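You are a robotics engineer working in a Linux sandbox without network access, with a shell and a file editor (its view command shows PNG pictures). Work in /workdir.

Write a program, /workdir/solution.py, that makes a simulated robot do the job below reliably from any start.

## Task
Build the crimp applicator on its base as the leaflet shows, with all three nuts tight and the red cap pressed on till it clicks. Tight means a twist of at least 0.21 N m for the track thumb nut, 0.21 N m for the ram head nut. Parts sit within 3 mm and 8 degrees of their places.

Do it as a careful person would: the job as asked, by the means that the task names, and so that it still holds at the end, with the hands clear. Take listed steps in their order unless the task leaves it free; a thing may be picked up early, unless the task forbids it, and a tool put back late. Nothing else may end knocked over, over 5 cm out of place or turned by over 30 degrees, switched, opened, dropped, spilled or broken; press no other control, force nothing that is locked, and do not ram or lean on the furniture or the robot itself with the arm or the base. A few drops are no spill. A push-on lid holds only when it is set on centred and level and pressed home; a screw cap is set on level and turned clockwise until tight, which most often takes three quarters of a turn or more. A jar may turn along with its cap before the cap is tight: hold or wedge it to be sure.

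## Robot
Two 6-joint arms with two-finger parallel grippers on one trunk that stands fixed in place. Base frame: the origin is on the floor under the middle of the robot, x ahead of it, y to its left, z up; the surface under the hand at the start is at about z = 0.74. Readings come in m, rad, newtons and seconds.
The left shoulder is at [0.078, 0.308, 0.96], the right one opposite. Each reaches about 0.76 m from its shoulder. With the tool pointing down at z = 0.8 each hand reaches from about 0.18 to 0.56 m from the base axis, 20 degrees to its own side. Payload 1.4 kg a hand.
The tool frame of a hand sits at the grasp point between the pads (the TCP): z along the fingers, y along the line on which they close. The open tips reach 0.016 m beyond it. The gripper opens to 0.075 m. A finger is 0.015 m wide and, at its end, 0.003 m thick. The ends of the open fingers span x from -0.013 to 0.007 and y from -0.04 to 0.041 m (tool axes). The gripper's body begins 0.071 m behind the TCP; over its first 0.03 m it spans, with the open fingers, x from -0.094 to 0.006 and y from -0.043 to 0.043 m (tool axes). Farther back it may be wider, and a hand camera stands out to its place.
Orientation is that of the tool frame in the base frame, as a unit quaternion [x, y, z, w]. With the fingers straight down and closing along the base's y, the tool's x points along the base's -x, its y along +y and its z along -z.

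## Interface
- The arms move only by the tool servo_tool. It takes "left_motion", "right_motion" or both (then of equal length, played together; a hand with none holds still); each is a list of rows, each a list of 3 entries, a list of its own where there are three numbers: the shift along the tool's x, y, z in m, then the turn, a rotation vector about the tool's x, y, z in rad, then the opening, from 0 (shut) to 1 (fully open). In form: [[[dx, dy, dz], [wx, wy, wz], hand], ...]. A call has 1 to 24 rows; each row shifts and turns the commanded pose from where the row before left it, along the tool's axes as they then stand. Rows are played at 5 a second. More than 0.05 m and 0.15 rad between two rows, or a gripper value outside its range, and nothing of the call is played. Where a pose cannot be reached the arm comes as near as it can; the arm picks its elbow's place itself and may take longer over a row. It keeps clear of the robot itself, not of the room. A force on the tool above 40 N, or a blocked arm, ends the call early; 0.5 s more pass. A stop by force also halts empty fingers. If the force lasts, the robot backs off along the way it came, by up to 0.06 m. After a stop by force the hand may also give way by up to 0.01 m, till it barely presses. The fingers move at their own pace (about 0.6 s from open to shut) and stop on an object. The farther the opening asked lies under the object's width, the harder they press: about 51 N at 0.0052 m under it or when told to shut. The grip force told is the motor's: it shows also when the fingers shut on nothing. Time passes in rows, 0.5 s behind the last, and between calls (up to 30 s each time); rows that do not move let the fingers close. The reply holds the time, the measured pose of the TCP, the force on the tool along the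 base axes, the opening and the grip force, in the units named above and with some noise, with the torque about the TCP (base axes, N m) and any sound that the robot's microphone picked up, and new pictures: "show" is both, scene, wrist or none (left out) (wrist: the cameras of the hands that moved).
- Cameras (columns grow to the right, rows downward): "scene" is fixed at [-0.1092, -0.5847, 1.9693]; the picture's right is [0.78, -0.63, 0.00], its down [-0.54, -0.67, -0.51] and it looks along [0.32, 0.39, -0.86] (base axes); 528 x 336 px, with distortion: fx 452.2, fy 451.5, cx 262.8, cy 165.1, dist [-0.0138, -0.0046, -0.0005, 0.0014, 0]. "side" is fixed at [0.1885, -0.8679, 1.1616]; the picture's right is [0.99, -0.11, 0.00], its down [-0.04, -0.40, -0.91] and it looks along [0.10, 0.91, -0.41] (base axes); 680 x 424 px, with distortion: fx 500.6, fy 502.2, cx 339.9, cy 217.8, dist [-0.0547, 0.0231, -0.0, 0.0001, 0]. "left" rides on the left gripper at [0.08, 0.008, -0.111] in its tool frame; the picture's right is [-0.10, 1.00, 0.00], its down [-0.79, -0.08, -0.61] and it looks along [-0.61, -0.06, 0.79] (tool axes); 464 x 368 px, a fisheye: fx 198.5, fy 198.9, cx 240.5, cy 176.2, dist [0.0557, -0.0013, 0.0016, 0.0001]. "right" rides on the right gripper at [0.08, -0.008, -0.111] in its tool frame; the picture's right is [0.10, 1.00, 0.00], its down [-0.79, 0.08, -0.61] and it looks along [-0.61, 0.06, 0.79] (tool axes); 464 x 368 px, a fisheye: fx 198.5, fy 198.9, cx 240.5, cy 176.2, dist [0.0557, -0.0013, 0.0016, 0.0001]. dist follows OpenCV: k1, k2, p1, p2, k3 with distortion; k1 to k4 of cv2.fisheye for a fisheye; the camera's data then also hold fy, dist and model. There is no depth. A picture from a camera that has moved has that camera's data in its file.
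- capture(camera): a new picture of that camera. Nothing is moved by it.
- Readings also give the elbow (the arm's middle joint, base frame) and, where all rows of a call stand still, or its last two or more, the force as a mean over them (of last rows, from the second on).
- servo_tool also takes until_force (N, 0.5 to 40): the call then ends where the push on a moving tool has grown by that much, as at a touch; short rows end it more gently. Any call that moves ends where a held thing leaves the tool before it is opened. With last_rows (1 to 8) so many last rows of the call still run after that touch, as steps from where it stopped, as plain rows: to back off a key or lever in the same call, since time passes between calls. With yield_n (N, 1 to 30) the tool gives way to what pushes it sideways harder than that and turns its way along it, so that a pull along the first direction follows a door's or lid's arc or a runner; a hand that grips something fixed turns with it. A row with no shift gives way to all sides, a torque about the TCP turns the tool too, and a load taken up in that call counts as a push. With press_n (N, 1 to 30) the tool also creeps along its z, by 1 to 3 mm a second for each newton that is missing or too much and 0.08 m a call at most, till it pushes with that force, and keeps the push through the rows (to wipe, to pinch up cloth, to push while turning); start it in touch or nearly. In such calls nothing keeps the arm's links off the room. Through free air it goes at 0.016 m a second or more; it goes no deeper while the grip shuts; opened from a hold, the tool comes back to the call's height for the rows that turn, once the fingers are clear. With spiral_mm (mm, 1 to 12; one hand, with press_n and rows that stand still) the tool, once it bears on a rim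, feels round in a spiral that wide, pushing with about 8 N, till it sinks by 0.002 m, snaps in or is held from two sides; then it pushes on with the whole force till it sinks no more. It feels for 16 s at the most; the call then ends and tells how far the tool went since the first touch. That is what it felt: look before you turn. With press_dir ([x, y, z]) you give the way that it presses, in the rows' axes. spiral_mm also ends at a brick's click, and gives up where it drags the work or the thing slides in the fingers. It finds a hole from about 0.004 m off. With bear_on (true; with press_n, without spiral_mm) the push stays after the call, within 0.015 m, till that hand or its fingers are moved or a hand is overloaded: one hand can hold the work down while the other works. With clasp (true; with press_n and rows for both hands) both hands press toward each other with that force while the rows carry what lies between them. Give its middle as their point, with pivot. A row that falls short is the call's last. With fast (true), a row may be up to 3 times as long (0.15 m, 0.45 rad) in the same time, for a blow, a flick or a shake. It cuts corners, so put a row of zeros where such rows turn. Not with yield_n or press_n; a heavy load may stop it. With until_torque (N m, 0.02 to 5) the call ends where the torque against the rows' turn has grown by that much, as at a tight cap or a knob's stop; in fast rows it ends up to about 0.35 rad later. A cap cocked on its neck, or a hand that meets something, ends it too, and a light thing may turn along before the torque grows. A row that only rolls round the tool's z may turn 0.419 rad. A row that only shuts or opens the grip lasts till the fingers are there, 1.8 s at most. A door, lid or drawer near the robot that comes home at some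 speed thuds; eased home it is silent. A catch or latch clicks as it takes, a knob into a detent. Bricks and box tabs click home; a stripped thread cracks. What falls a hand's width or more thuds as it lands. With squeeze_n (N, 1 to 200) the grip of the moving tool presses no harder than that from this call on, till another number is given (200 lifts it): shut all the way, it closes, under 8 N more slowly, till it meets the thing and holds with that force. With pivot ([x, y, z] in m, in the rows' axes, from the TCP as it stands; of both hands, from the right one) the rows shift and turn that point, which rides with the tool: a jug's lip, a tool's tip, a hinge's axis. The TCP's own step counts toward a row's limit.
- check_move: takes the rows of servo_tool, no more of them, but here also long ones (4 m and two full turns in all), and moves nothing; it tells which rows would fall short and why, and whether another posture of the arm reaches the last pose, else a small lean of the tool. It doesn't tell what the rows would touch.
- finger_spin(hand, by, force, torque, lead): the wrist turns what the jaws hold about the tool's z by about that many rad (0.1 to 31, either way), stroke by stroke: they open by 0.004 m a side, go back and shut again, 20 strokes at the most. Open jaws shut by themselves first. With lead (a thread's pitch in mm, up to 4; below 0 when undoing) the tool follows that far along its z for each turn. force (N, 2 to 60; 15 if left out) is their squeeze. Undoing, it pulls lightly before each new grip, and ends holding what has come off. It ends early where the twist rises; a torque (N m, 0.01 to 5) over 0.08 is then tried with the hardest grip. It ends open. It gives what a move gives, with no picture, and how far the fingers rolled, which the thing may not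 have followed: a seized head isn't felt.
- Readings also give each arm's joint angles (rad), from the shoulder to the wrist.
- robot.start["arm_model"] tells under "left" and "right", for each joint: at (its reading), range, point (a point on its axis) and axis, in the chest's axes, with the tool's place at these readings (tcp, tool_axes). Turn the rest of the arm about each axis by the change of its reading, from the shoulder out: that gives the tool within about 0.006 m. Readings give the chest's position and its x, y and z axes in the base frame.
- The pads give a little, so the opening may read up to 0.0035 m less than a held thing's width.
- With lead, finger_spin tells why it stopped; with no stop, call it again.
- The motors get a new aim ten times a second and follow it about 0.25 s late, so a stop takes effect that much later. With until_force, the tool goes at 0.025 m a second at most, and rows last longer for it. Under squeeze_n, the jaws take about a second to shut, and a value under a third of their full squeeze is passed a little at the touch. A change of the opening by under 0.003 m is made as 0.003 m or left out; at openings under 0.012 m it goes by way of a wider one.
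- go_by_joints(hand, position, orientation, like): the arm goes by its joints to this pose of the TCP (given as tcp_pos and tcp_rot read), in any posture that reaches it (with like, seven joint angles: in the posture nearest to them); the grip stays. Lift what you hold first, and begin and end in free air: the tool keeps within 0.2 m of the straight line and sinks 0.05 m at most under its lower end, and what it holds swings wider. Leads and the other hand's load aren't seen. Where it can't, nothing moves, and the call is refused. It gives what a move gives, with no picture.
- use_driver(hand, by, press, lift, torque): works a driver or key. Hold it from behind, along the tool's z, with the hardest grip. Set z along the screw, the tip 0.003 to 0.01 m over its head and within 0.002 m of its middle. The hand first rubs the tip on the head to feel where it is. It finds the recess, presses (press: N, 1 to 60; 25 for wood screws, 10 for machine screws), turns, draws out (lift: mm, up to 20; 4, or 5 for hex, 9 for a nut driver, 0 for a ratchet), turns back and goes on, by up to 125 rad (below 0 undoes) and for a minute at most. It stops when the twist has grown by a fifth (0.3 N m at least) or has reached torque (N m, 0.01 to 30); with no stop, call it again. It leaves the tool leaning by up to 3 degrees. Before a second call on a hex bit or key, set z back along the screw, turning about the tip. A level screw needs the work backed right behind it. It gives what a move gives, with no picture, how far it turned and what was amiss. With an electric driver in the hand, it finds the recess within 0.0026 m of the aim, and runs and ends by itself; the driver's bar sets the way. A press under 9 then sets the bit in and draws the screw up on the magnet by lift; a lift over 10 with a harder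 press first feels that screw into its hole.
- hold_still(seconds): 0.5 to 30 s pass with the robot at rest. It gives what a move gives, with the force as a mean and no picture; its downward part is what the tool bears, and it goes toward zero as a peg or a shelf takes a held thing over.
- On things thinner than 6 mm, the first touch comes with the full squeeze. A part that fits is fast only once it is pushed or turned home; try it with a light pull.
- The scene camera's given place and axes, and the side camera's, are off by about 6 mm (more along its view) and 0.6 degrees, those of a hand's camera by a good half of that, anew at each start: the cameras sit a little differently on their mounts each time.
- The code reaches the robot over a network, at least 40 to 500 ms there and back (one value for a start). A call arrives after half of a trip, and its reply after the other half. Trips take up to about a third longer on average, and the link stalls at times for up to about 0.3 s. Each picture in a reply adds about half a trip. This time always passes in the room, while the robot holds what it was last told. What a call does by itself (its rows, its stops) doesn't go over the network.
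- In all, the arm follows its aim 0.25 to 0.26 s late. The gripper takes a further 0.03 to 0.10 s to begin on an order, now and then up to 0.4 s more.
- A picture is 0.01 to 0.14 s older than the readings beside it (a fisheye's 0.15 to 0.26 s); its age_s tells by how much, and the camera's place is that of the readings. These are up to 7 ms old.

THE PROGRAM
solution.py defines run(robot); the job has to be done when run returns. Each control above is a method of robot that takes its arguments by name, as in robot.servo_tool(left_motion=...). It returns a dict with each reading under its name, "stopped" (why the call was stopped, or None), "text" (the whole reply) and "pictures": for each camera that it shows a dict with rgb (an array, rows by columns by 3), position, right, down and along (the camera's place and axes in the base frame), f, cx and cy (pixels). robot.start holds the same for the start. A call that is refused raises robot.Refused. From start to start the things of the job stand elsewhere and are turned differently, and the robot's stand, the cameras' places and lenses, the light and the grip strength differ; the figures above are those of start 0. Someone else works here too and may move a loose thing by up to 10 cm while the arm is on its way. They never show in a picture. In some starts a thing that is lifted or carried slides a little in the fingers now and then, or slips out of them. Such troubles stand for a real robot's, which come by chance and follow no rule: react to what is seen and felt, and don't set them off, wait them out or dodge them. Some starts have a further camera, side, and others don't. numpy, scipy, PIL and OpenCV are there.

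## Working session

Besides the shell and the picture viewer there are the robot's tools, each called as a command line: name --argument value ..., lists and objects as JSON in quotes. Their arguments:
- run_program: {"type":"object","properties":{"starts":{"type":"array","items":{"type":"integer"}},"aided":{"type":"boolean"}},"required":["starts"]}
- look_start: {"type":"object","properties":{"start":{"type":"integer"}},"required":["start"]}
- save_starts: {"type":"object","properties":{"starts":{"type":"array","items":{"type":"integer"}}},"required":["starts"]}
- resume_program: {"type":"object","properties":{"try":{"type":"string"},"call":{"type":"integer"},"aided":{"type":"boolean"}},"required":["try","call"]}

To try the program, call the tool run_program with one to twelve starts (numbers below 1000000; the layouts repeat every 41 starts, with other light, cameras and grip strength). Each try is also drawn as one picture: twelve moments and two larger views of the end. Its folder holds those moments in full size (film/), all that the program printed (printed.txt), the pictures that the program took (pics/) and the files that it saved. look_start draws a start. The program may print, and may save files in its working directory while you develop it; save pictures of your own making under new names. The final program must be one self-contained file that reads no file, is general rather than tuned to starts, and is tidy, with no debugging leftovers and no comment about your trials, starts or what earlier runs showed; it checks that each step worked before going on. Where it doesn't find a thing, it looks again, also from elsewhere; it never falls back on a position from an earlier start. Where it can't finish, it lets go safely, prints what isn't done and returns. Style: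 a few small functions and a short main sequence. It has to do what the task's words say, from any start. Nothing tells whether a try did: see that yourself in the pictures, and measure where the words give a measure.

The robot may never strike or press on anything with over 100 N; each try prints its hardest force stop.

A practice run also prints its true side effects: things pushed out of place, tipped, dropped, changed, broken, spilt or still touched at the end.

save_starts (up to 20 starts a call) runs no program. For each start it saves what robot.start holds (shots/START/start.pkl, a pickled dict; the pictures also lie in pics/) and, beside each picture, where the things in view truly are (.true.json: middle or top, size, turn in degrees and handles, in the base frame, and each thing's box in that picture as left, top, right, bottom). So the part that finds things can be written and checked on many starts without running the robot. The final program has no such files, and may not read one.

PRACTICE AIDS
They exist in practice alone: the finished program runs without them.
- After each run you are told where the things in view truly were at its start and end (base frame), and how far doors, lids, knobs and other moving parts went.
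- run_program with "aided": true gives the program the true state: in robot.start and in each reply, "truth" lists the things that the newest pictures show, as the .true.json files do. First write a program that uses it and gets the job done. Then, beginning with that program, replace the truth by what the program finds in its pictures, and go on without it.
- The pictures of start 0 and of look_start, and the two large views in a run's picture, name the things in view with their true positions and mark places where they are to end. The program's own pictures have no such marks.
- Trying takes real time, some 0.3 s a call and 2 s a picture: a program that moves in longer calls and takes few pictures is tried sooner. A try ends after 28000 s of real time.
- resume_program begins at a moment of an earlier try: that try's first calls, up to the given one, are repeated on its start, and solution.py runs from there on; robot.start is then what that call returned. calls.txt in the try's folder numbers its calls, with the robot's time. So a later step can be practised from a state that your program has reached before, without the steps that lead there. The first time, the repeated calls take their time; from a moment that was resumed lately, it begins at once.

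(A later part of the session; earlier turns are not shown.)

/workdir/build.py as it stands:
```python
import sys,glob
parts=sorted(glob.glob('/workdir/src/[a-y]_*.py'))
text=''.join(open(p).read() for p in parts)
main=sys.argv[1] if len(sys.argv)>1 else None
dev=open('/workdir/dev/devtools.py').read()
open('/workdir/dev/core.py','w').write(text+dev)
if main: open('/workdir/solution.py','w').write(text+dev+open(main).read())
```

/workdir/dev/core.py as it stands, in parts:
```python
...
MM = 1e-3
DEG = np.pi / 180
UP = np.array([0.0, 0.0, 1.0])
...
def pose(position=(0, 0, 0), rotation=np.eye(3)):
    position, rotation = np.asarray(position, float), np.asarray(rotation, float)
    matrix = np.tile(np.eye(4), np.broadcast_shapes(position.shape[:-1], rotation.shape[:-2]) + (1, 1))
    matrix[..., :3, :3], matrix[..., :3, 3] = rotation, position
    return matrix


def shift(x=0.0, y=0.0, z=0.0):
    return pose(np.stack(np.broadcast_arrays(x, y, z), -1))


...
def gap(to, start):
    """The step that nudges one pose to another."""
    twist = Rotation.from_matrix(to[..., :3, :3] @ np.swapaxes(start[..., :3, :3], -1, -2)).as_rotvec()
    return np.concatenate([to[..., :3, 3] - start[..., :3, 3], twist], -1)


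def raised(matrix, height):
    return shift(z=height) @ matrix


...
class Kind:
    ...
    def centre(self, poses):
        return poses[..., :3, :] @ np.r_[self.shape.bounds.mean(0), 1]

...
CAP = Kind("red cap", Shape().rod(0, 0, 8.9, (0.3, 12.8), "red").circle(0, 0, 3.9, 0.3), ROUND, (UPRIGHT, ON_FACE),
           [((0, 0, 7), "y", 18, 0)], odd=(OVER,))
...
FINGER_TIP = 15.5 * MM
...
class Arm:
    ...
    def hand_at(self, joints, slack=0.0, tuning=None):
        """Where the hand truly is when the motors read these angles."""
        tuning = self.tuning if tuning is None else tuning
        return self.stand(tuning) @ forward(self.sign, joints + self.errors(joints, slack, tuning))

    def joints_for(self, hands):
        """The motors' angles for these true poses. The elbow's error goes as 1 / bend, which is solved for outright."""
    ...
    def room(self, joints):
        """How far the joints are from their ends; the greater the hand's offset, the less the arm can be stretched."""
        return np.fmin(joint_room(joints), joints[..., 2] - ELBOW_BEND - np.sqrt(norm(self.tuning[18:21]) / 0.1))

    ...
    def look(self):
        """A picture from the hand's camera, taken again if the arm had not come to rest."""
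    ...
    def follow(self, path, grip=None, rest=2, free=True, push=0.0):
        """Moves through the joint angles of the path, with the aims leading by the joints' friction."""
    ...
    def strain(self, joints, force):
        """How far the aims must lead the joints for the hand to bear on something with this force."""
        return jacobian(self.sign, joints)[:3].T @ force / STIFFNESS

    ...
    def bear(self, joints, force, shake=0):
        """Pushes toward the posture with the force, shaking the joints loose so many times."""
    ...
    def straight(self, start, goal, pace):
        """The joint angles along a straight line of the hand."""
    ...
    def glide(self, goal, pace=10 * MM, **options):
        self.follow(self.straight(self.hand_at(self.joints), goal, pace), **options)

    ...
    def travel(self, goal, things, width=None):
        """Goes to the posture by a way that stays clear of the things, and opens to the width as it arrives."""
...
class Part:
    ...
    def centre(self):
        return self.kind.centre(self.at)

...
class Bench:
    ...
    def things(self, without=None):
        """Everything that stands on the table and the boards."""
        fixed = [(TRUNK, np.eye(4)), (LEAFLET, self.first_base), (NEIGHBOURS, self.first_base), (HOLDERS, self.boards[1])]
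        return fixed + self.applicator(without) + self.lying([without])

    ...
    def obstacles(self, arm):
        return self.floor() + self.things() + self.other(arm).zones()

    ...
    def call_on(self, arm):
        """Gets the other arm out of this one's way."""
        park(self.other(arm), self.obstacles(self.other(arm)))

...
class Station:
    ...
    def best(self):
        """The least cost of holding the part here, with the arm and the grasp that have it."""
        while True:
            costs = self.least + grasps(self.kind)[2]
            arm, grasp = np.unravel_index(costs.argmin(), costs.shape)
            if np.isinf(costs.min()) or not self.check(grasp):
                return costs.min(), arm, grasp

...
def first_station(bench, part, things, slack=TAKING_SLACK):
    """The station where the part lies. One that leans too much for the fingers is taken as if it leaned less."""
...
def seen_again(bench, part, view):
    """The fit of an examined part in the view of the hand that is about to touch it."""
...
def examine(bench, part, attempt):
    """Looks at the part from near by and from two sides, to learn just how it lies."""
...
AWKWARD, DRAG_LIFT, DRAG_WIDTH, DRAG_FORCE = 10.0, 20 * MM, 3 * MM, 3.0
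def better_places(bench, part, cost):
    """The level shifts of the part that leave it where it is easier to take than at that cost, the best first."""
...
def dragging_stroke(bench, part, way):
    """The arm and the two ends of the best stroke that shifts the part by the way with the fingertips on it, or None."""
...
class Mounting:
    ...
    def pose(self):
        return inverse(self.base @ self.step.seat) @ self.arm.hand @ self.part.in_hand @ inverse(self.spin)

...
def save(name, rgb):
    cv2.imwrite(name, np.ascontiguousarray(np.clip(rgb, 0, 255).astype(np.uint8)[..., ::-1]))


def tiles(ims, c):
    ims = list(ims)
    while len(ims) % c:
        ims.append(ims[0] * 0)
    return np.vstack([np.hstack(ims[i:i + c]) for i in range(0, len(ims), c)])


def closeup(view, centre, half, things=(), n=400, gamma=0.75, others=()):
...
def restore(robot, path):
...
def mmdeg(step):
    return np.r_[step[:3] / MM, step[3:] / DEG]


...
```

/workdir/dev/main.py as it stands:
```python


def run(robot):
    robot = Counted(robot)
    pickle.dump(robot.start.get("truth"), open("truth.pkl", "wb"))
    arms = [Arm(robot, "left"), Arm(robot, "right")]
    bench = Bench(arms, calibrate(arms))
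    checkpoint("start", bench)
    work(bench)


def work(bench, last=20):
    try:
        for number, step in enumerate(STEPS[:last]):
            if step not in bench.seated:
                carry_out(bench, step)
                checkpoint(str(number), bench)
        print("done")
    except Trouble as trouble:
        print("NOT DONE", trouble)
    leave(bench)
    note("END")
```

View /workdir/v/a.png

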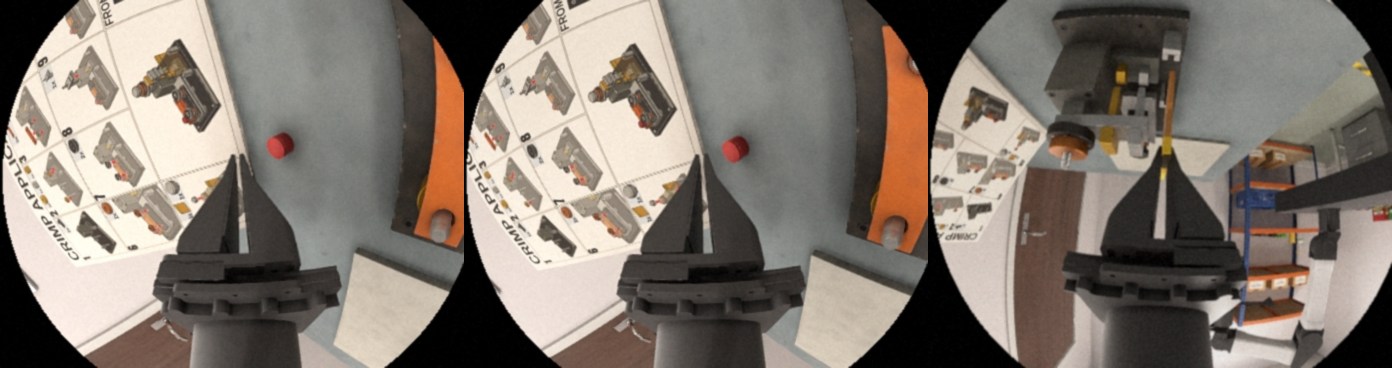

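```bash
cd /workdir; cat > dev/m_exp.py <<'EOF'


def run(robot):
    bench = restore(robot, "/workdir/runs/055_start133/cp_5.pkl")
    part = next(p for p in bench.loose if p.kind is CAP)
    examine(bench, part, 0)
    cost = first_station(bench, part, bench.things(part))[1].best()[0]
    way = better_places(bench, part, cost)[0]
    arm, first, last = dragging_stroke(bench, part, way)
    print("way", way, "cost", cost)
    ims = []
    def state(name, goal):
        v = arm.look()
        ims.append(closeup(v, part.centre, 0.04, [(CAP.shape, part.at)], 300))
        tip = arm.hand @ shift(1.3 * MM, 0, FINGER_TIP)
        print(name, "tip-centre", ((tip[:3, 3] - part.centre) / MM).round(1), "miss", mmdeg(gap(arm.hand, goal)), arm.force, arm.joints.round(2), arm.room(arm.joints).round(2), (arm.droop / DEG).round(1))
    bench.call_on(arm)
    arm.travel(arm.joints_for(raised(first, DRAG_LIFT)), bench.obstacles(arm), DRAG_WIDTH)
    state("hover", raised(first, DRAG_LIFT))
    off = pose(part.kind.centre(seen_again(bench, part, arm.look()).at) - part.centre)
    for _ in range(2):
        arm.glide(raised(off @ first, 3 * MM), pace=5 * MM)
    state("near", off @ first)
    path = arm.straight(off @ first, off @ last, 3 * MM)
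    arm.bear(path[0], -DRAG_FORCE * UP)
    state("bear", off @ first)
    for piece in np.array_split(path, 5):
        arm.follow(piece, free=False, push=np.array([arm.strain(joints, -DRAG_FORCE * UP) for joints in piece]))
        state("drag", arm.hand_at(piece[-1]))
    save("exp.png", tiles(ims, 4))
EOF
python build.py dev/m_exp.py
```

```text
(no output)
```

resume_program --try "055_start133" --call 268 --aided true

```text
start 133: the program ran to its end; ended at 711 s after 24 calls; force stops 0; side effects: none; picture: runs/056_start133/film.png
truly, at the start (base frame, m): applicator base middle [0.585, 0.07, 0.778], turned -90.0 degrees; track spacer middle [0.435, 0.31, 0.756], turned -90.0 degrees; drag washer middle [0.495, 0.31, 0.752], turned -90.0 degrees; track spacer middle [0.377, 0.442, 0.75], turned 96.0 degrees; drag washer middle [0.496, 0.216, 0.75], turned 10.0 degrees; feed track middle [0.421, 0.385, 0.753], turned -173.0 degrees; strip guide middle [0.51, 0.405, 0.752], turned -90.0 degrees; pivot bush middle [0.627, 0.31, 0.754], turned -90.0 degrees; feed lever middle [0.57, 0.406, 0.753], turned -90.0 degrees; applicator ram middle [0.586, -0.125, 0.8], turned -90.0 degrees; wire anvil middle [0.483, -0.135, 0.761], turned 150.0 degrees; wire crimper middle [0.627, -0.215, 0.779], turned -90.0 degrees; insulation anvil middle [0.381, -0.308, 0.753], turned -157.0 degrees; insulation crimper middle [0.627, -0.285, 0.779], turned -90.0 degrees; wire dial middle [0.412, -0.102, 0.753], turned 12.0 degrees; insulation dial middle [0.413, -0.191, 0.753], turned 101.0 degrees
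truly, at the end (base frame, m): applicator base middle [0.585, 0.07, 0.778], turned -90.0 degrees; track spacer middle [0.57, 0.15, 0.766], turned 83.0 degrees; drag washer middle [0.495, 0.31, 0.752], turned -90.0 degrees; track spacer middle [0.57, 0.091, 0.766], turned -172.0 degrees; drag washer middle [0.496, 0.216, 0.75], turned 10.0 degrees; feed track middle [0.421, 0.385, 0.753], turned -173.0 degrees; strip guide middle [0.51, 0.405, 0.752], turned -90.0 degrees; pivot bush middle [0.621, 0.14, 0.764], turned -121.0 degrees; feed lever middle [0.62, 0.113, 0.775], turned -90.0 degrees; applicator ram middle [0.586, -0.125, 0.8], turned -90.0 degrees; wire anvil middle [0.582, 0.02, 0.773], turned 90.0 degrees; wire crimper middle [0.627, -0.215, 0.779], turned -90.0 degrees; insulation anvil middle [0.56, 0.02, 0.773], turned -90.0 degrees; insulation crimper middle [0.627, -0.285, 0.779], turned -90.0 degrees; wire dial middle [0.412, -0.102, 0.753], turned 12.0 degrees; insulation dial middle [0.413, -0.191, 0.753], turned 101.0 degrees
way [-0.05  0.03  0.  ] cost inf
hover tip-centre [ 5.5 -1.6 32.2] miss [ 1.09  0.93  4.38  0.04 -0.41 -0.09] [-1.5  0.1  0. ] [-0.15  1.35  0.74  0.22  0.08 -1.51] 0.24 [-0.2 -0.2  0.3 -0.2 -0.  -0. ]
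near tip-centre [ 4.6 -3.3 12.1] miss [ 1.39  0.42  4.92  0.03 -0.31 -0.11] [-2.4  0.7 -0.5] [-0.16  1.39  0.73  0.19  0.08 -1.51] 0.23 [-0.1 -0.1  0.4 -0.3  0.  -0.1]
bear tip-centre [ 4.  -3.1 10.4] miss [ 0.85  0.57  3.28  0.09 -0.18 -0.03] [-1.4 -0.3  4.5] [-0.16  1.39  0.74  0.19  0.08 -1.51] 0.24 [-0.1 -0.1  0.4 -0.3  0.  -0.1]
drag tip-centre [-0.7 -0.8 11.8] miss [ 6.22 -3.16  4.21 -0.6  -2.37  0.01] [ 1.  -0.7  1.5] [-0.15  1.37  0.78  0.19  0.08 -1.51] 0.28 [-0.1 -0.1  0.4 -0.3  0.  -0.1]
drag tip-centre [-21.1   7.9  -2.9] miss [-2.99 -0.68 -9.85  0.23  0.72 -0.02] [ 3.2 -1.1  0. ] [-0.14  1.35  0.8   0.3   0.07 -1.49] 0.3 [-0.1 -0.1  0.4 -0.3  0.  -0.1]
drag tip-centre [-29.5  12.3  -2.9] miss [-0.96 -2.29 -9.98  0.07 -0.19 -0.21] [ 3.4 -1.7  0.2] [-0.14  1.32  0.82  0.34  0.07 -1.48] 0.32 [-0.1 -0.1  0.4 -0.3  0.  -0.1]
drag tip-centre [-37.3  16.8  -3.1] miss [ -0.77  -2.43 -10.22   0.    -0.23  -0.16] [ 3.9 -0.1  0.2] [-0.14  1.31  0.83  0.39  0.07 -1.48] 0.33 [-0.1 -0.1  0.4 -0.3  0.  -0.1]
drag tip-centre [-45.2  21.   -3. ] miss [ -0.63  -2.91 -10.14   0.2    0.05  -0.  ] [ 2.2 -1.  -0.1] [-0.13  1.3   0.82  0.45  0.07 -1.47] 0.32 [-0.1 -0.1  0.4 -0.3  0.  -0.1]
```

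View /workdir/runs/056_start133/exp.png

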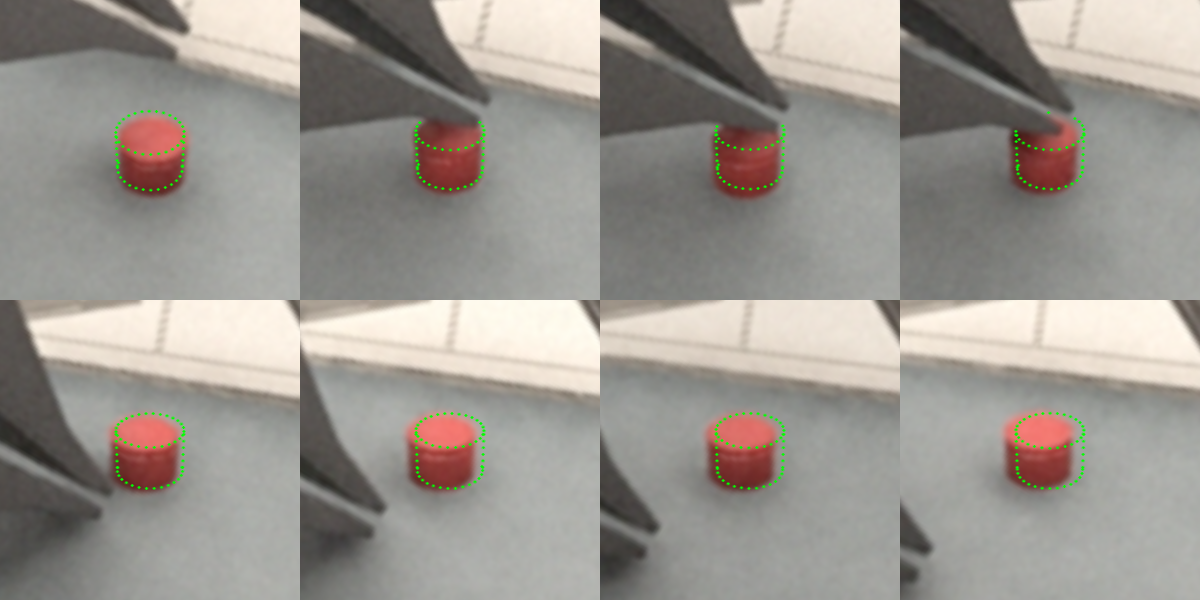

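```bash
cd /workdir; wc -l src/*.py dev/devtools.py dev/main.py; cat build.py; cat src/f_calibrate.py
```

```text
   263 src/a_geometry.py
   223 src/b_models.py
   100 src/c_hand.py
   201 src/d_vision.py
   277 src/e_arm.py
   179 src/f_calibrate.py
   106 src/g_bench.py
   245 src/h_finding.py
   244 src/i_planning.py
   242 src/j_looking.py
    61 src/k_dragging.py
   131 src/l_handling.py
   239 src/m_mounting.py
   102 src/n_screwing.py
    97 src/p_job.py
   146 dev/devtools.py
    22 dev/main.py
  2878 total
import sys,glob
parts=sorted(glob.glob('/workdir/src/[a-y]_*.py'))
text=''.join(open(p).read() for p in parts)
main=sys.argv[1] if len(sys.argv)>1 else None
dev=open('/workdir/dev/devtools.py').read()
open('/workdir/dev/core.py','w').write(text+dev)
if main: open('/workdir/solution.py','w').write(text+dev+open(main).read())


# ---------------------------------------------------------------- finding the base and tuning the arms on it

def top_view(view, xs, ys, height):
    """The picture laid flat on a level plane, rows along x; NaN where the plane is not seen."""
    points = np.stack(np.broadcast_arrays(xs[:, None], ys, height), -1)
    pixels = view.project(points)
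    shown = view.within(pixels)
    shown[shown] = ~hidden(view.eye, points[shown], placed_planes(view.riders), -4 * MM)
    return np.where(shown[..., None], sample(view.image, pixels), np.nan)


def patches(views, shape, tint, low, high):
    """Poses at which the pictures show a patch of the tint like the shape's plate, the likeliest first."""
    cell = 4 * MM
    xs, ys = (np.arange(a, b, cell) for a, b in zip(low, high))
    greys = np.log(np.array([top_view(view, xs, ys, TABLE_Z + shape.corners[0][:, 2].max()) for view in views]) + 5) @ tint
    counts = np.isfinite(greys).sum(0)
    grey = np.nansum(greys, 0) / np.maximum(counts, 1)
    grey = np.where(counts, np.clip(grey - np.median(grey[counts > 0]), -0.1, 0.6), 0).astype(np.float32)
    grid = np.stack(np.meshgrid(*[np.arange(-55, 56) * cell] * 2, indexing="ij"), -1)
    found = []
    for yaw in np.arange(-30, 31, 3) * DEG:
        local = grid @ turn("z", yaw)[:2, :2]
        outside = [np.maximum(local - each.max(0)[:2], each.min(0)[:2] - local).max(-1) for each in shape.corners]
        inner = (outside[0] < 0) & np.all([each > 8 * MM for each in outside[1:]], 0)
        outer = (outside[0] > 0) & (outside[0] < 25 * MM)
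        scores = cv2.filter2D(grey, -1, inner / inner.sum() - 0.7 * outer / outer.sum(), borderType=cv2.BORDER_CONSTANT)
        i, j = np.unravel_index(scores.argmax(), scores.shape)
        found.append((scores.max(), shift(xs[i], ys[j], TABLE_Z) @ turn("z", yaw)))
    return [at for _, at in sorted(found, key=lambda item: -item[0])[:4]]


def fit_base(view, guesses, radius, seated=()):
    """The base's pose near one of the guesses, with the parts of the given steps on it."""
    def screens(at):
        return [(step.kind.shape, at @ step.seat) for step in seated]

    doubt, zooms = spread(15, 4), (0,) if radius < 15 else (-0.09, -0.045, 0, 0.045, 0.09)
    guesses = [pose(zoom * (guess[:3, 3] - view.eye)) @ guess for guess in guesses for zoom in zooms]
    starts = [view.slid(BASE, guess, radius, screens(guess)) for guess in guesses]
    fits = [fit(BASE, start, [view], doubt, screens(start), WIDE, view_error=spread(0.02, 0.01)) for start in starts]
    best = max(fits, key=lambda found: found.support)
    return fit(BASE, best.at, [view], doubt, screens(best.at), MEDIUM, view_error=spread(0.2, 0.07))


def on_table(at):
    return shift(*at[:2, 3], TABLE_Z) @ turn("z", heading(at))


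def tuning_postures(arm, base, things, count):
    """Postures, as unlike each other as can be, from which the camera has a good view of the base."""
    hands = lookouts(arm.sign)
    keep = (norm((hands @ arm.mount)[:, :3, 3] - base[:3, 3]) < 0.32) & (hands[:, 2, 3] > TABLE_Z + 0.15)
    hands = hands[keep & (hands[:, 2, 2] < -0.6) & (arm.sign * (hands[:, 1, 3] - base[1, 3]) < 0.08)][:1500]
    hands = hands[carry(hands, hand_with_camera(75).vertices)[..., 2].min(1) > TABLE_Z + 0.135]
    hands = hands[(arm.would_see(hands, carry(base, BASE.points[::25])).mean(1) > 0.85) & (arm.leeway(hands) > 0.03)]
    joints = arm.joints_for(hands)
    joints = joints[(joints[:, 2] > 0.7) & (arm.bulk(joints, things) >= 15 * MM)]
    chosen = [arm.joints]
    for _ in range(min(count, len(joints))):
        apart = norm((joints[:, None] - chosen) * [2, 2, 1.5, 1, 1.5, 0.6]).min(1)
        chosen.append(joints[apart.argmax()])
    note("tuning from", len(joints))
    return shortest_tour(chosen[0], chosen[1:])


def shortest_tour(start, postures):
    tour = [start]
    while postures:
        tour.append(postures.pop(int(np.argmin(norm(np.array(postures) - tour[-1])))))
    return tour[1:]


def root(information):
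    values, vectors = np.linalg.eigh((information + information.T) / 2)
    return (vectors * np.sqrt(np.maximum(values, 0))).T


def tune(sightings, fingers, base):
    """Sets the arms' tunings so that all their sightings agree on one level base. Returns it and the misses."""
    arms = [arm for arm in sightings if sightings[arm]]
    data = [[np.array(column) for column in zip(*sightings[arm])] for arm in arms]

    def level_base(values):
        return nudged(base, [values[0], values[1], 0, 0, 0, values[2]])

    def misses(values):
        for arm, tuning, (joints, slack, seen, _) in zip(arms, values[3:].reshape(-1, 30), data):
            cameras = arm.hand_at(joints, slack, tuning) @ nudged(arm.told_mount, tuning[24:])
            yield gap(cameras @ seen, level_base(values))

    def residuals(values):
        parts = [values[:3]]
        for arm, tuning, miss, (*_, weights) in zip(arms, values[3:].reshape(-1, 30), misses(values), data):
            at_work = np.array([-0.3 * arm.sign, 0.5, 1.4, 1.24, 0, 0])
            astray = gap(arm.hand_at(at_work, 0.0, tuning), raised(forward(arm.sign, at_work), 2 * MM))[:3]
            parts += [(tuning - USUAL_TUNING) / TUNING_DOUBT, astray / (2.4 * MM), (weights @ miss[..., None]).ravel()]
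            if arm in fingers:
                seen, weight = fingers[arm]
                parts.append(weight @ gap(nudged(arm.told_mount, tuning[24:]) @ seen, np.eye(4)))
        return np.concatenate(parts)

    values = least_squares(residuals, np.concatenate([np.zeros(3)] + [arm.tuning for arm in arms]), loss="soft_l1",
                           f_scale=2, x_scale=np.r_[0.01, 0.01, 0.02, np.tile(TUNING_DOUBT, len(arms))], ftol=1e-4).x
    for arm, tuning in zip(arms, values[3:].reshape(-1, 30)):
        arm.tuning = tuning
    return level_base(values), np.vstack(list(misses(values)))


def fit_fingers(arm, views):
    """The hand's pose in the camera's frame, from its fingers' edges, and how firmly they tell it."""
    shape, copies = hand_shape(75), [view.moved(arm.mount) for view in views]
    starts = [view.slid(shape, np.eye(4), 16, twists=(0,)) for view in copies[:3]]
    found = max((fit(shape, np.eye(4), copies, spread(3.5, 0.5), (), WIDE, start, spread(0.02, 0.01)) for start in starts),
                key=lambda found: found.support)
    note(arm.side, "fingers", gap(found.at, np.eye(4)) * 1e3, found.support)
    blur = inverse(np.eye(6) + found.information * spread(0.3, 0.2) ** 2) @ found.information
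    return inverse(arm.mount) @ found.at, root(blur)


def park(arm, things):
    goal = PARKED + [-0.45 * arm.sign, 0, 0, 0, 0, 0]
    if norm(arm.joints - goal) > 0.1:
        arm.travel(goal, things)


def search_base(arm, things, seated=(), guesses=()):
    """Looks for the base from high over the middle of the table. Returns the view and the fit."""
    for x, pitch, yaw in ((0.38, -24, 0), (0.42, -37, 0), (0.41, -24, 0.3), (0.35, -22, -0.3), (0.44, -34, 0.6)):
        hand = shift(x, -0.07 * arm.sign, 0.95) @ turn("z", yaw * arm.sign) @ turn("y", pitch * DEG) @ FINGERS_DOWN
        arm.travel(arm.joints_for(hand), things)
        view = arm.look()
        found = fit_base(view, [*guesses, *patches([view], BASE, (0, 0, -1), (0.22, -0.36), (0.8, 0.4))], 22, seated)
        note("search", found.support, found.likeness, found.count, found.at[:3, 3])
        if found.support > GOOD_BASE:
            return view, found
    raise Trouble("the base is not to be seen")


GOOD_BASE = 0.25


def calibrate(arms):
    """Tunes both arms on the base and returns its pose; starts afresh if the base is moved meanwhile."""
    room = [(TABLE, shift(z=TABLE_Z)), (TRUNK, np.eye(4))]
    for arm in arms:
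        arm.anchor(arm.aim)
        park(arm, room)
    for _ in range(4):
        sightings, fingers, base = {arm: [] for arm in arms}, {}, None
        for arm, count in ((arms[0], 9), (arms[1], 9), (arms[0], 0)):
            view, found = search_base(arm, room, guesses=[] if base is None else [base])
            base = on_table(found.at) if base is None else base
            things, views = room + [(BASE, base), (LEAFLET, base)], []
            for joints in [None] + tuning_postures(arm, base, things, count):
                if joints is not None:
                    arm.travel(joints, things)
                    view = arm.look()
                    found = fit_base(view, [base], 20 if len(views) < 5 else 8)
                note(arm.side, round(found.support, 2), found.count, gap(found.at, base) * 1e3) if found.support < 0.35 else None
                views.append(view)
                if found.support > GOOD_BASE:
                    sightings[arm].append((arm.joints, arm.slack, inverse(view.at) @ found.at, root(found.information)))
                    if len(views) == 3:
                        fingers[arm] = fit_fingers(arm, views)
                    base, misses = tune(sightings, fingers, base)
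            park(arm, things)
        for _ in range(2):
            if norm(misses[:, :3]).max() > 2.5 * MM:
                arm, number = [(arm, i) for arm in arms for i in range(len(sightings[arm]))][norm(misses[:, :3]).argmax()]
                note("outlier", arm.side, number, norm(misses[:, :3]).max())
                del sightings[arm][number]
                base, misses = tune(sightings, fingers, base)
        note("misses", norm(misses[:, :3]) * 1e3)
        if min(len(seen) for seen in sightings.values()) >= 8 and norm(misses[:, :3]).max() < 2.5 * MM:
            return base
    raise Trouble("the arms could not be tuned on the base")
```

```bash
cd /workdir; cat src/e_arm.py
```

```text
# ---------------------------------------------------------------- one arm

FRICTION = np.array([0.17, 0.8, 0.33, 0.22, 0.25, 0.2]) * DEG
STIFFNESS = np.array([80.0, 80, 80, 20, 12, 10])
BACKLASH = 0.16 * DEG
SHOULDER = np.array([0, 1, 0, 0, 0, 0])
PARKED = np.array([0, 0.1, 1.62, 1.42, 0, 0])
# An arm's joint zeros, sag, backlash, offset, stand and camera mount: their usual values, and the doubts about them.
USUAL_TUNING = np.r_[0, -0.6, 0.4, 0, 0, 0, 0, 0.06, 0, 0.45, 0.45, np.zeros(11), -0.5, np.zeros(7)] * DEG
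TUNING_DOUBT = np.r_[np.array([0.5, 0.9, 0.9, 2.5, 1.5, 2.5, 0.01, 0.04, 0.07, 0.25, 0.3, 0.01]) * DEG,
                     np.array([0.2, 0.04, 0.04, 0.04, 0.04, 0.1]) * DEG, spread(20, 0.4), spread(3.5, 0.4)]


class Arm:
    def __init__(self, robot, side):
        self.robot, self.side, self.sign = robot, side, {"right": 1, "left": -1}[side]
        self.tuning, self.slack, self.droop = USUAL_TUNING, np.zeros(6), np.zeros(6)
        self.joints, self.grip, self.load, self.stop, self.heard = None, 1.0, None, "", ""
        self.trail, self.setbacks = [], []  # the stops of its last journey; poses from which things went wrong
        self.read(robot.start)
        self.aim = self.errand = forward(self.sign, self.joints)
        self.told_mount = inverse(self.aim) @ camera_pose(robot.start["pictures"][side])
        self.sight = View(robot.start["pictures"][side], self.told_mount)

    def read(self, reply):
        """Takes in a reply; the joint angles are sharpened with the finer reading of the hand's pose."""
        self.reply = reply
        angles = np.array(reply[self.side + "_joint angles"])[[0, 1, 3, 4, 5, 6]] - [0, 0, 0, 0, np.pi / 2, 0]
        joints = angles * [self.sign, 1, 1, 1, self.sign, self.sign]
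        told = pose(reply[self.side + "_tcp_pos"], Rotation.from_quat(reply[self.side + "_tcp_rot"]).as_matrix())
        noise = np.r_[spread(0.1, 0.07), np.full(6, 0.04 * DEG)]
        rates = np.vstack([jacobian(self.sign, joints), np.eye(6)]) / noise[:, None]
        errors = np.r_[gap(told, forward(self.sign, joints)), np.zeros(6)] / noise
        self.pass_through(joints + np.linalg.lstsq(rates, errors, rcond=None)[0])
        self.width, self.force = reply[self.side + "_width"], np.array(reply[self.side + "_wrist_force"])

    def call(self, tool, **arguments):
        try:
            reply = getattr(self.robot, tool)(**arguments)
        except self.robot.Refused as refusal:
            raise Trouble(f"the {self.side} arm refused a move: {refusal}") from None
        self.heard += " ".join(line for line in reply["text"].split("\n") if line.startswith("heard"))
        if "heard" in reply["text"]:
            note("  ", [line for line in reply["text"].split("\n") if "heard" in line])
        return reply

    def pass_through(self, joints):
        if self.joints is not None:
            self.slack = np.clip(self.slack + (joints - self.joints) / BACKLASH, -1, 1)
        self.joints = joints

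    def errors(self, joints, slack, tuning):
        """How far the joints truly are from their readings; the hand's offset comes about through them, too."""
        offsets = (backward(self.sign, pose(tuning[18:21] / 1000) @ forward(self.sign, joints)) - joints) * 1000
        return tuning[:6] + tuning[6:12] * weight_levers(self.sign, joints) - tuning[12:18] * slack + offsets

    def stand(self, tuning):
        foot = pose(shoulder(self.sign))
        return nudged(foot, np.r_[0, 0, 0, tuning[21:24]]) @ inverse(foot)

    def hand_at(self, joints, slack=0.0, tuning=None):
        """Where the hand truly is when the motors read these angles."""
        tuning = self.tuning if tuning is None else tuning
        return self.stand(tuning) @ forward(self.sign, joints + self.errors(joints, slack, tuning))

    def joints_for(self, hands):
        """The motors' angles for these true poses. The elbow's error goes as 1 / bend, which is solved for outright."""
        true = joints = backward(self.sign, inverse(self.stand(self.tuning)) @ hands)
        for _ in range(3):
            errors = self.errors(joints, 0.0, self.tuning)
            true_bend, bend, error = true[..., 2] - ELBOW_BEND, joints[..., 2] - ELBOW_BEND, errors[..., 2]
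            with np.errstate(invalid="ignore"):
                rest = (np.sqrt(true_bend ** 2 - 4 * error * bend) - true_bend) / 2 + error
            joints = true - errors + rest[..., None] * [0, -0.5, 1, -0.5, 0, 0]
        return joints

    def room(self, joints):
        """How far the joints are from their ends; the greater the hand's offset, the less the arm can be stretched."""
        return np.fmin(joint_room(joints), joints[..., 2] - ELBOW_BEND - np.sqrt(norm(self.tuning[18:21]) / 0.1))

    def leeway(self, hands):
        """The room of the joints for these poses, by the motors' readings and in truth."""
        return np.minimum(self.room(self.joints_for(hands)), joint_room(backward(self.sign, hands)) + 0.02)

    def reach(self, hand):
        joints = self.joints_for(hand)
        if self.room(joints) < -0.08:
            raise Trouble(f"the {self.side} arm can't reach there")
        return joints

    def wariness(self, hands):
        """What it costs to hold the hand again as it was held when things went wrong."""
        return sum(2.0 * (norm((hands - bad)[:, :2, 3]) < 0.045) * (norm((hands - bad)[:, :3, :3].reshape(-1, 9)) < 0.3) for bad in self.setbacks)

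    @property
    def hand(self):
        return self.hand_at(self.joints, self.slack)

    @property
    def mount(self):
        return nudged(self.told_mount, self.tuning[24:])

    def would_see(self, hands, points):
        """For each pose of the open hand and each point: whether the camera would have it in its picture."""
        local, sight = carry(inverse(hands), points).reshape(-1, 3), self.sight.moved(self.mount)
        shown = sight.within(sight.project(local), 12)
        shown[shown] = ~hidden(sight.eye, local[shown], hand_shape(75).planes, -3 * MM)
        return shown.reshape(len(hands), -1)

    def body(self):
        """The hand and what it holds, as things in the room."""
        things = [(hand_with_camera(round(self.width / MM)), self.hand)]
        return things + [(self.load.shape, self.hand @ self.load.in_hand)] if self.load else things

    def zones(self):
        return [(LINK_ZONE, at) for at in links(self.sign, self.joints)] + [(HAND_ZONE, self.hand)]

    def look(self):
        """A picture from the hand's camera, taken again if the arm had not come to rest."""
        for _ in range(4):
            before = self.joints
            reply = self.call("servo_tool", **{self.side + "_motion": [[[0, 0, 0], [0, 0, 0], self.grip]]}, show="wrist")
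            self.read(reply)
            if np.abs(self.joints - before).max() < 0.5 * DEG:
                break
            note("  not at rest", (self.joints - before) / DEG)
        picture = reply["pictures"][self.side]
        record(self, reply)
        riders = [(hand_shape(round(self.width / MM)), self.hand)]
        if self.load:
            riders.append((self.load.shape, self.hand @ self.load.in_hand))
        return View(picture, self.hand @ self.mount, riders)

    def send(self, aims, grip=None, rest=2, **options):
        """Plays the motor aims as rows, with one grip for all or one for each. Returns whether all were played."""
        targets = list(forward(self.sign, np.reshape(aims, (-1, 6))))
        grips = np.clip(np.broadcast_to(self.grip if grip is None else grip, max(len(targets), 1)), 0, 1).tolist()
        limits = np.array([0.048, 0.145]) * (3 if options.get("fast") else 1)
        last, rows, self.grip, self.stop = self.aim, [], grips[-1], ""
        for target, opening in zip(targets, grips):
            start, way = last, gap(target, last)
            count = int((norm(way.reshape(2, 3)) / limits).max()) + 1
            for i in range(count):
                following = nudged(start, way * (i + 1) / count)
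                last, step = following, gap(inverse(last) @ following, np.eye(4)).round(7)
                rows.append([step[:3].tolist(), step[3:].tolist(), opening])
        rows += [[[0, 0, 0], [0, 0, 0], self.grip]] * rest
        for first in range(0, len(rows), 24):
            reply = self.call("servo_tool", **{self.side + "_motion": rows[first:first + 24]}, **options)
            if reply["stopped"] or "short" in reply["text"]:
                note("stopped:", reply["stopped"], [line for line in reply["text"].split("\n") if "short" in line])
                self.read(reply)
                self.aim, self.grip, self.stop = forward(self.sign, self.joints), grips[0], reply["stopped"] or ""
                self.anchor(forward(self.sign, self.aim_for(self.joints)))
                return False
        self.aim, self.reply = last, reply
        return True

    def anchor(self, aim):
        """Aims the motors at a pose near by, so that the commanded pose is known exactly."""
        like = np.insert(self.joints * [self.sign, 1, 1, 1, self.sign, self.sign] + [0, 0, 0, 0, np.pi / 2, 0], 2, 0)
        with contextlib.suppress(Trouble):
            self.read(self.call("go_by_joints", hand=self.side, position=aim[:3, 3].tolist(), like=like.tolist(),
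                                orientation=Rotation.from_matrix(aim[:3, :3]).as_quat().tolist()))
            self.aim = aim

    def follow(self, path, grip=None, rest=2, free=True, push=0.0):
        """Moves through the joint angles of the path, with the aims leading by the joints' friction."""
        aims, last, way = [], self.joints, np.zeros(6)
        for joints in path:
            moving = np.abs(joints - last) > 0.03 * DEG
            way, last = np.where(moving, np.sign(joints - last), way), np.where(moving, joints, last)
            aims.append(self.aim_for(joints) + way * FRICTION)
        if not self.send(np.array(aims) + push, grip, rest):
            raise Surprise(f"the {self.side} arm was stopped")
        for joints in path[:-1]:
            self.pass_through(joints)
        self.read(self.reply)
        if free:
            self.droop = np.clip(self.droop + 0.4 * (path[-1] - self.joints), -1.5 * DEG, 1.5 * DEG)

    def strain(self, joints, force):
        """How far the aims must lead the joints for the hand to bear on something with this force."""
        return jacobian(self.sign, joints)[:3].T @ force / STIFFNESS

    def aim_for(self, joints):
        """The aims that hold the joints at these angles against the weight of the arm and its load."""
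        return joints + self.droop + (self.strain(joints, self.load.kind.weight * UP) if self.load else 0)

    def bear(self, joints, force, shake=0):
        """Pushes toward the posture with the force, shaking the joints loose so many times."""
        lead = self.strain(joints, force)
        aim = self.aim_for(joints) + lead + FRICTION * SHOULDER * np.sign(lead)
        signs = np.array([(1, 0, 1, -1, 1, 1), (1, 0, -1, 1, -1, -1), (-1, 0, -1, 1, -1, 1), (-1, 0, 1, -1, 1, -1)] * shake)
        if not self.send([aim, *(aim + signs.reshape(-1, 6) * (2 * FRICTION + 0.3 * DEG)), aim], rest=1):
            raise Trouble(f"the {self.side} arm was stopped")
        self.read(self.reply)

    def straight(self, start, goal, pace):
        """The joint angles along a straight line of the hand."""
        step = gap(goal, start)
        count = int(max(norm(step[:3]) / pace, norm(step[3:]) / 0.12)) + 1
        path = self.joints_for(nudged(start, np.arange(1, count + 1)[:, None] / count * step))
        if self.room(path).min() < -0.04:
            raise Trouble(f"the {self.side} arm can't go straight there")
        return path

    def glide(self, goal, pace=10 * MM, **options):
        self.follow(self.straight(self.hand_at(self.joints), goal, pace), **options)

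    def open_to(self, width, rest=3, **options):
        self.send([], width / OPENING, rest, **options)
        self.read(self.reply)

    def bulk(self, joints, things, width=None, limit=15 * MM):
        """How far the hand and its load stay from the things in these postures."""
        hands = self.hand_at(joints)
        room = clearance(hand_with_camera(round((width or self.width) / MM)), hands, things, limit)
        if self.load:
            room = np.minimum(room, clearance(self.load.shape, hands @ self.load.in_hand, things, limit))
        return room

    def between(self, start, goal, pace):
        hands = forward(self.sign, np.linspace(start, goal, 9))
        steps = gap(hands[1:], hands[:-1])
        count = max(8 * norm(steps[:, :3]).max() / pace, 8 * norm(steps[:, 3:]).max() / 0.13, np.abs(goal - start).max() / 0.11)
        return np.linspace(start, goal, int(count) + 2)[1:]

    def exits(self, joints):
        """Postures over this one: straight up if that is in reach, else by raising the shoulder."""
        heights = np.array([0.03, 0.06, 0.1, 0.14, 0.2])
        over = self.joints_for(raised(self.hand_at(joints), heights))
        lifted = np.clip(joints + heights[:, None] / 0.45 * [0, -1, 0, 1, 0, 0], JOINT_LOW, JOINT_HIGH)
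        return np.where(self.room(over)[:, None] > 0.02, over, lifted)

    def route(self, goal, things, width):
        """The shortest chain of postures that leads clear of the things."""
        hubs = [PARKED + [swing * self.sign, 0, 0, 0, 0, 0] for swing in (-0.5, 0, 0.45)]
        stops = np.array([self.joints, goal, *self.exits(self.joints), *self.exits(goal), *hubs, *self.trail])
        places = self.hand_at(stops)[:, :3, 3]
        lengths = norm(places[:, None] - places) + 0.05 * norm(stops[:, None] - stops) + 0.01
        end_rooms, clear = self.bulk(stops[:2], things, width) - 1.5 * MM, set()
        while True:
            before, chain = dijkstra(lengths, indices=1, return_predecessors=True)[1], [0]
            if before[0] < 0:
                raise Trouble(f"the {self.side} arm finds no clear way")
            while chain[-1] != 1:
                chain.append(before[chain[-1]])
            for a, b in sorted(set(zip(chain, chain[1:])) - clear):
                leg = self.between(stops[a], stops[b], 12 * MM)
                from_ends = norm(self.hand_at(leg)[:, None, :3, 3] - places[:2])
                needed = np.minimum(14 * MM, (end_rooms + 0.15 * np.maximum(from_ends - 0.03, 0)).min(1))
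                if (self.bulk(leg, things, width) < needed).any():
                    lengths[a, b] = lengths[b, a] = np.inf
                    break
                clear.add((a, b))
            else:
                return stops[chain]

    def travel(self, goal, things, width=None):
        """Goes to the posture by a way that stays clear of the things, and opens to the width as it arrives."""
        if self.room(goal) < -0.02:
            raise Trouble(f"the {self.side} arm can't reach there")
        self.errand = self.hand_at(goal)
        if width and width < self.width - 3 * MM:
            self.open_to(width, rest=1)
        stops, path = self.route(goal, things, self.width), []
        for a, b in zip(stops, stops[1:]):
            path += [*self.between(a, b, 0.03), b]
        grips = np.full(len(path), self.grip)
        if width and width > self.width + 3 * MM:
            cramped = np.flatnonzero(self.bulk(np.array(path[:-2] or path), things, width) < 10 * MM)
            grips[min(cramped.max(initial=-1) + 2, len(path) - 1):] = width / OPENING
        self.trail = stops
        self.follow(path, grips, rest=0)
```

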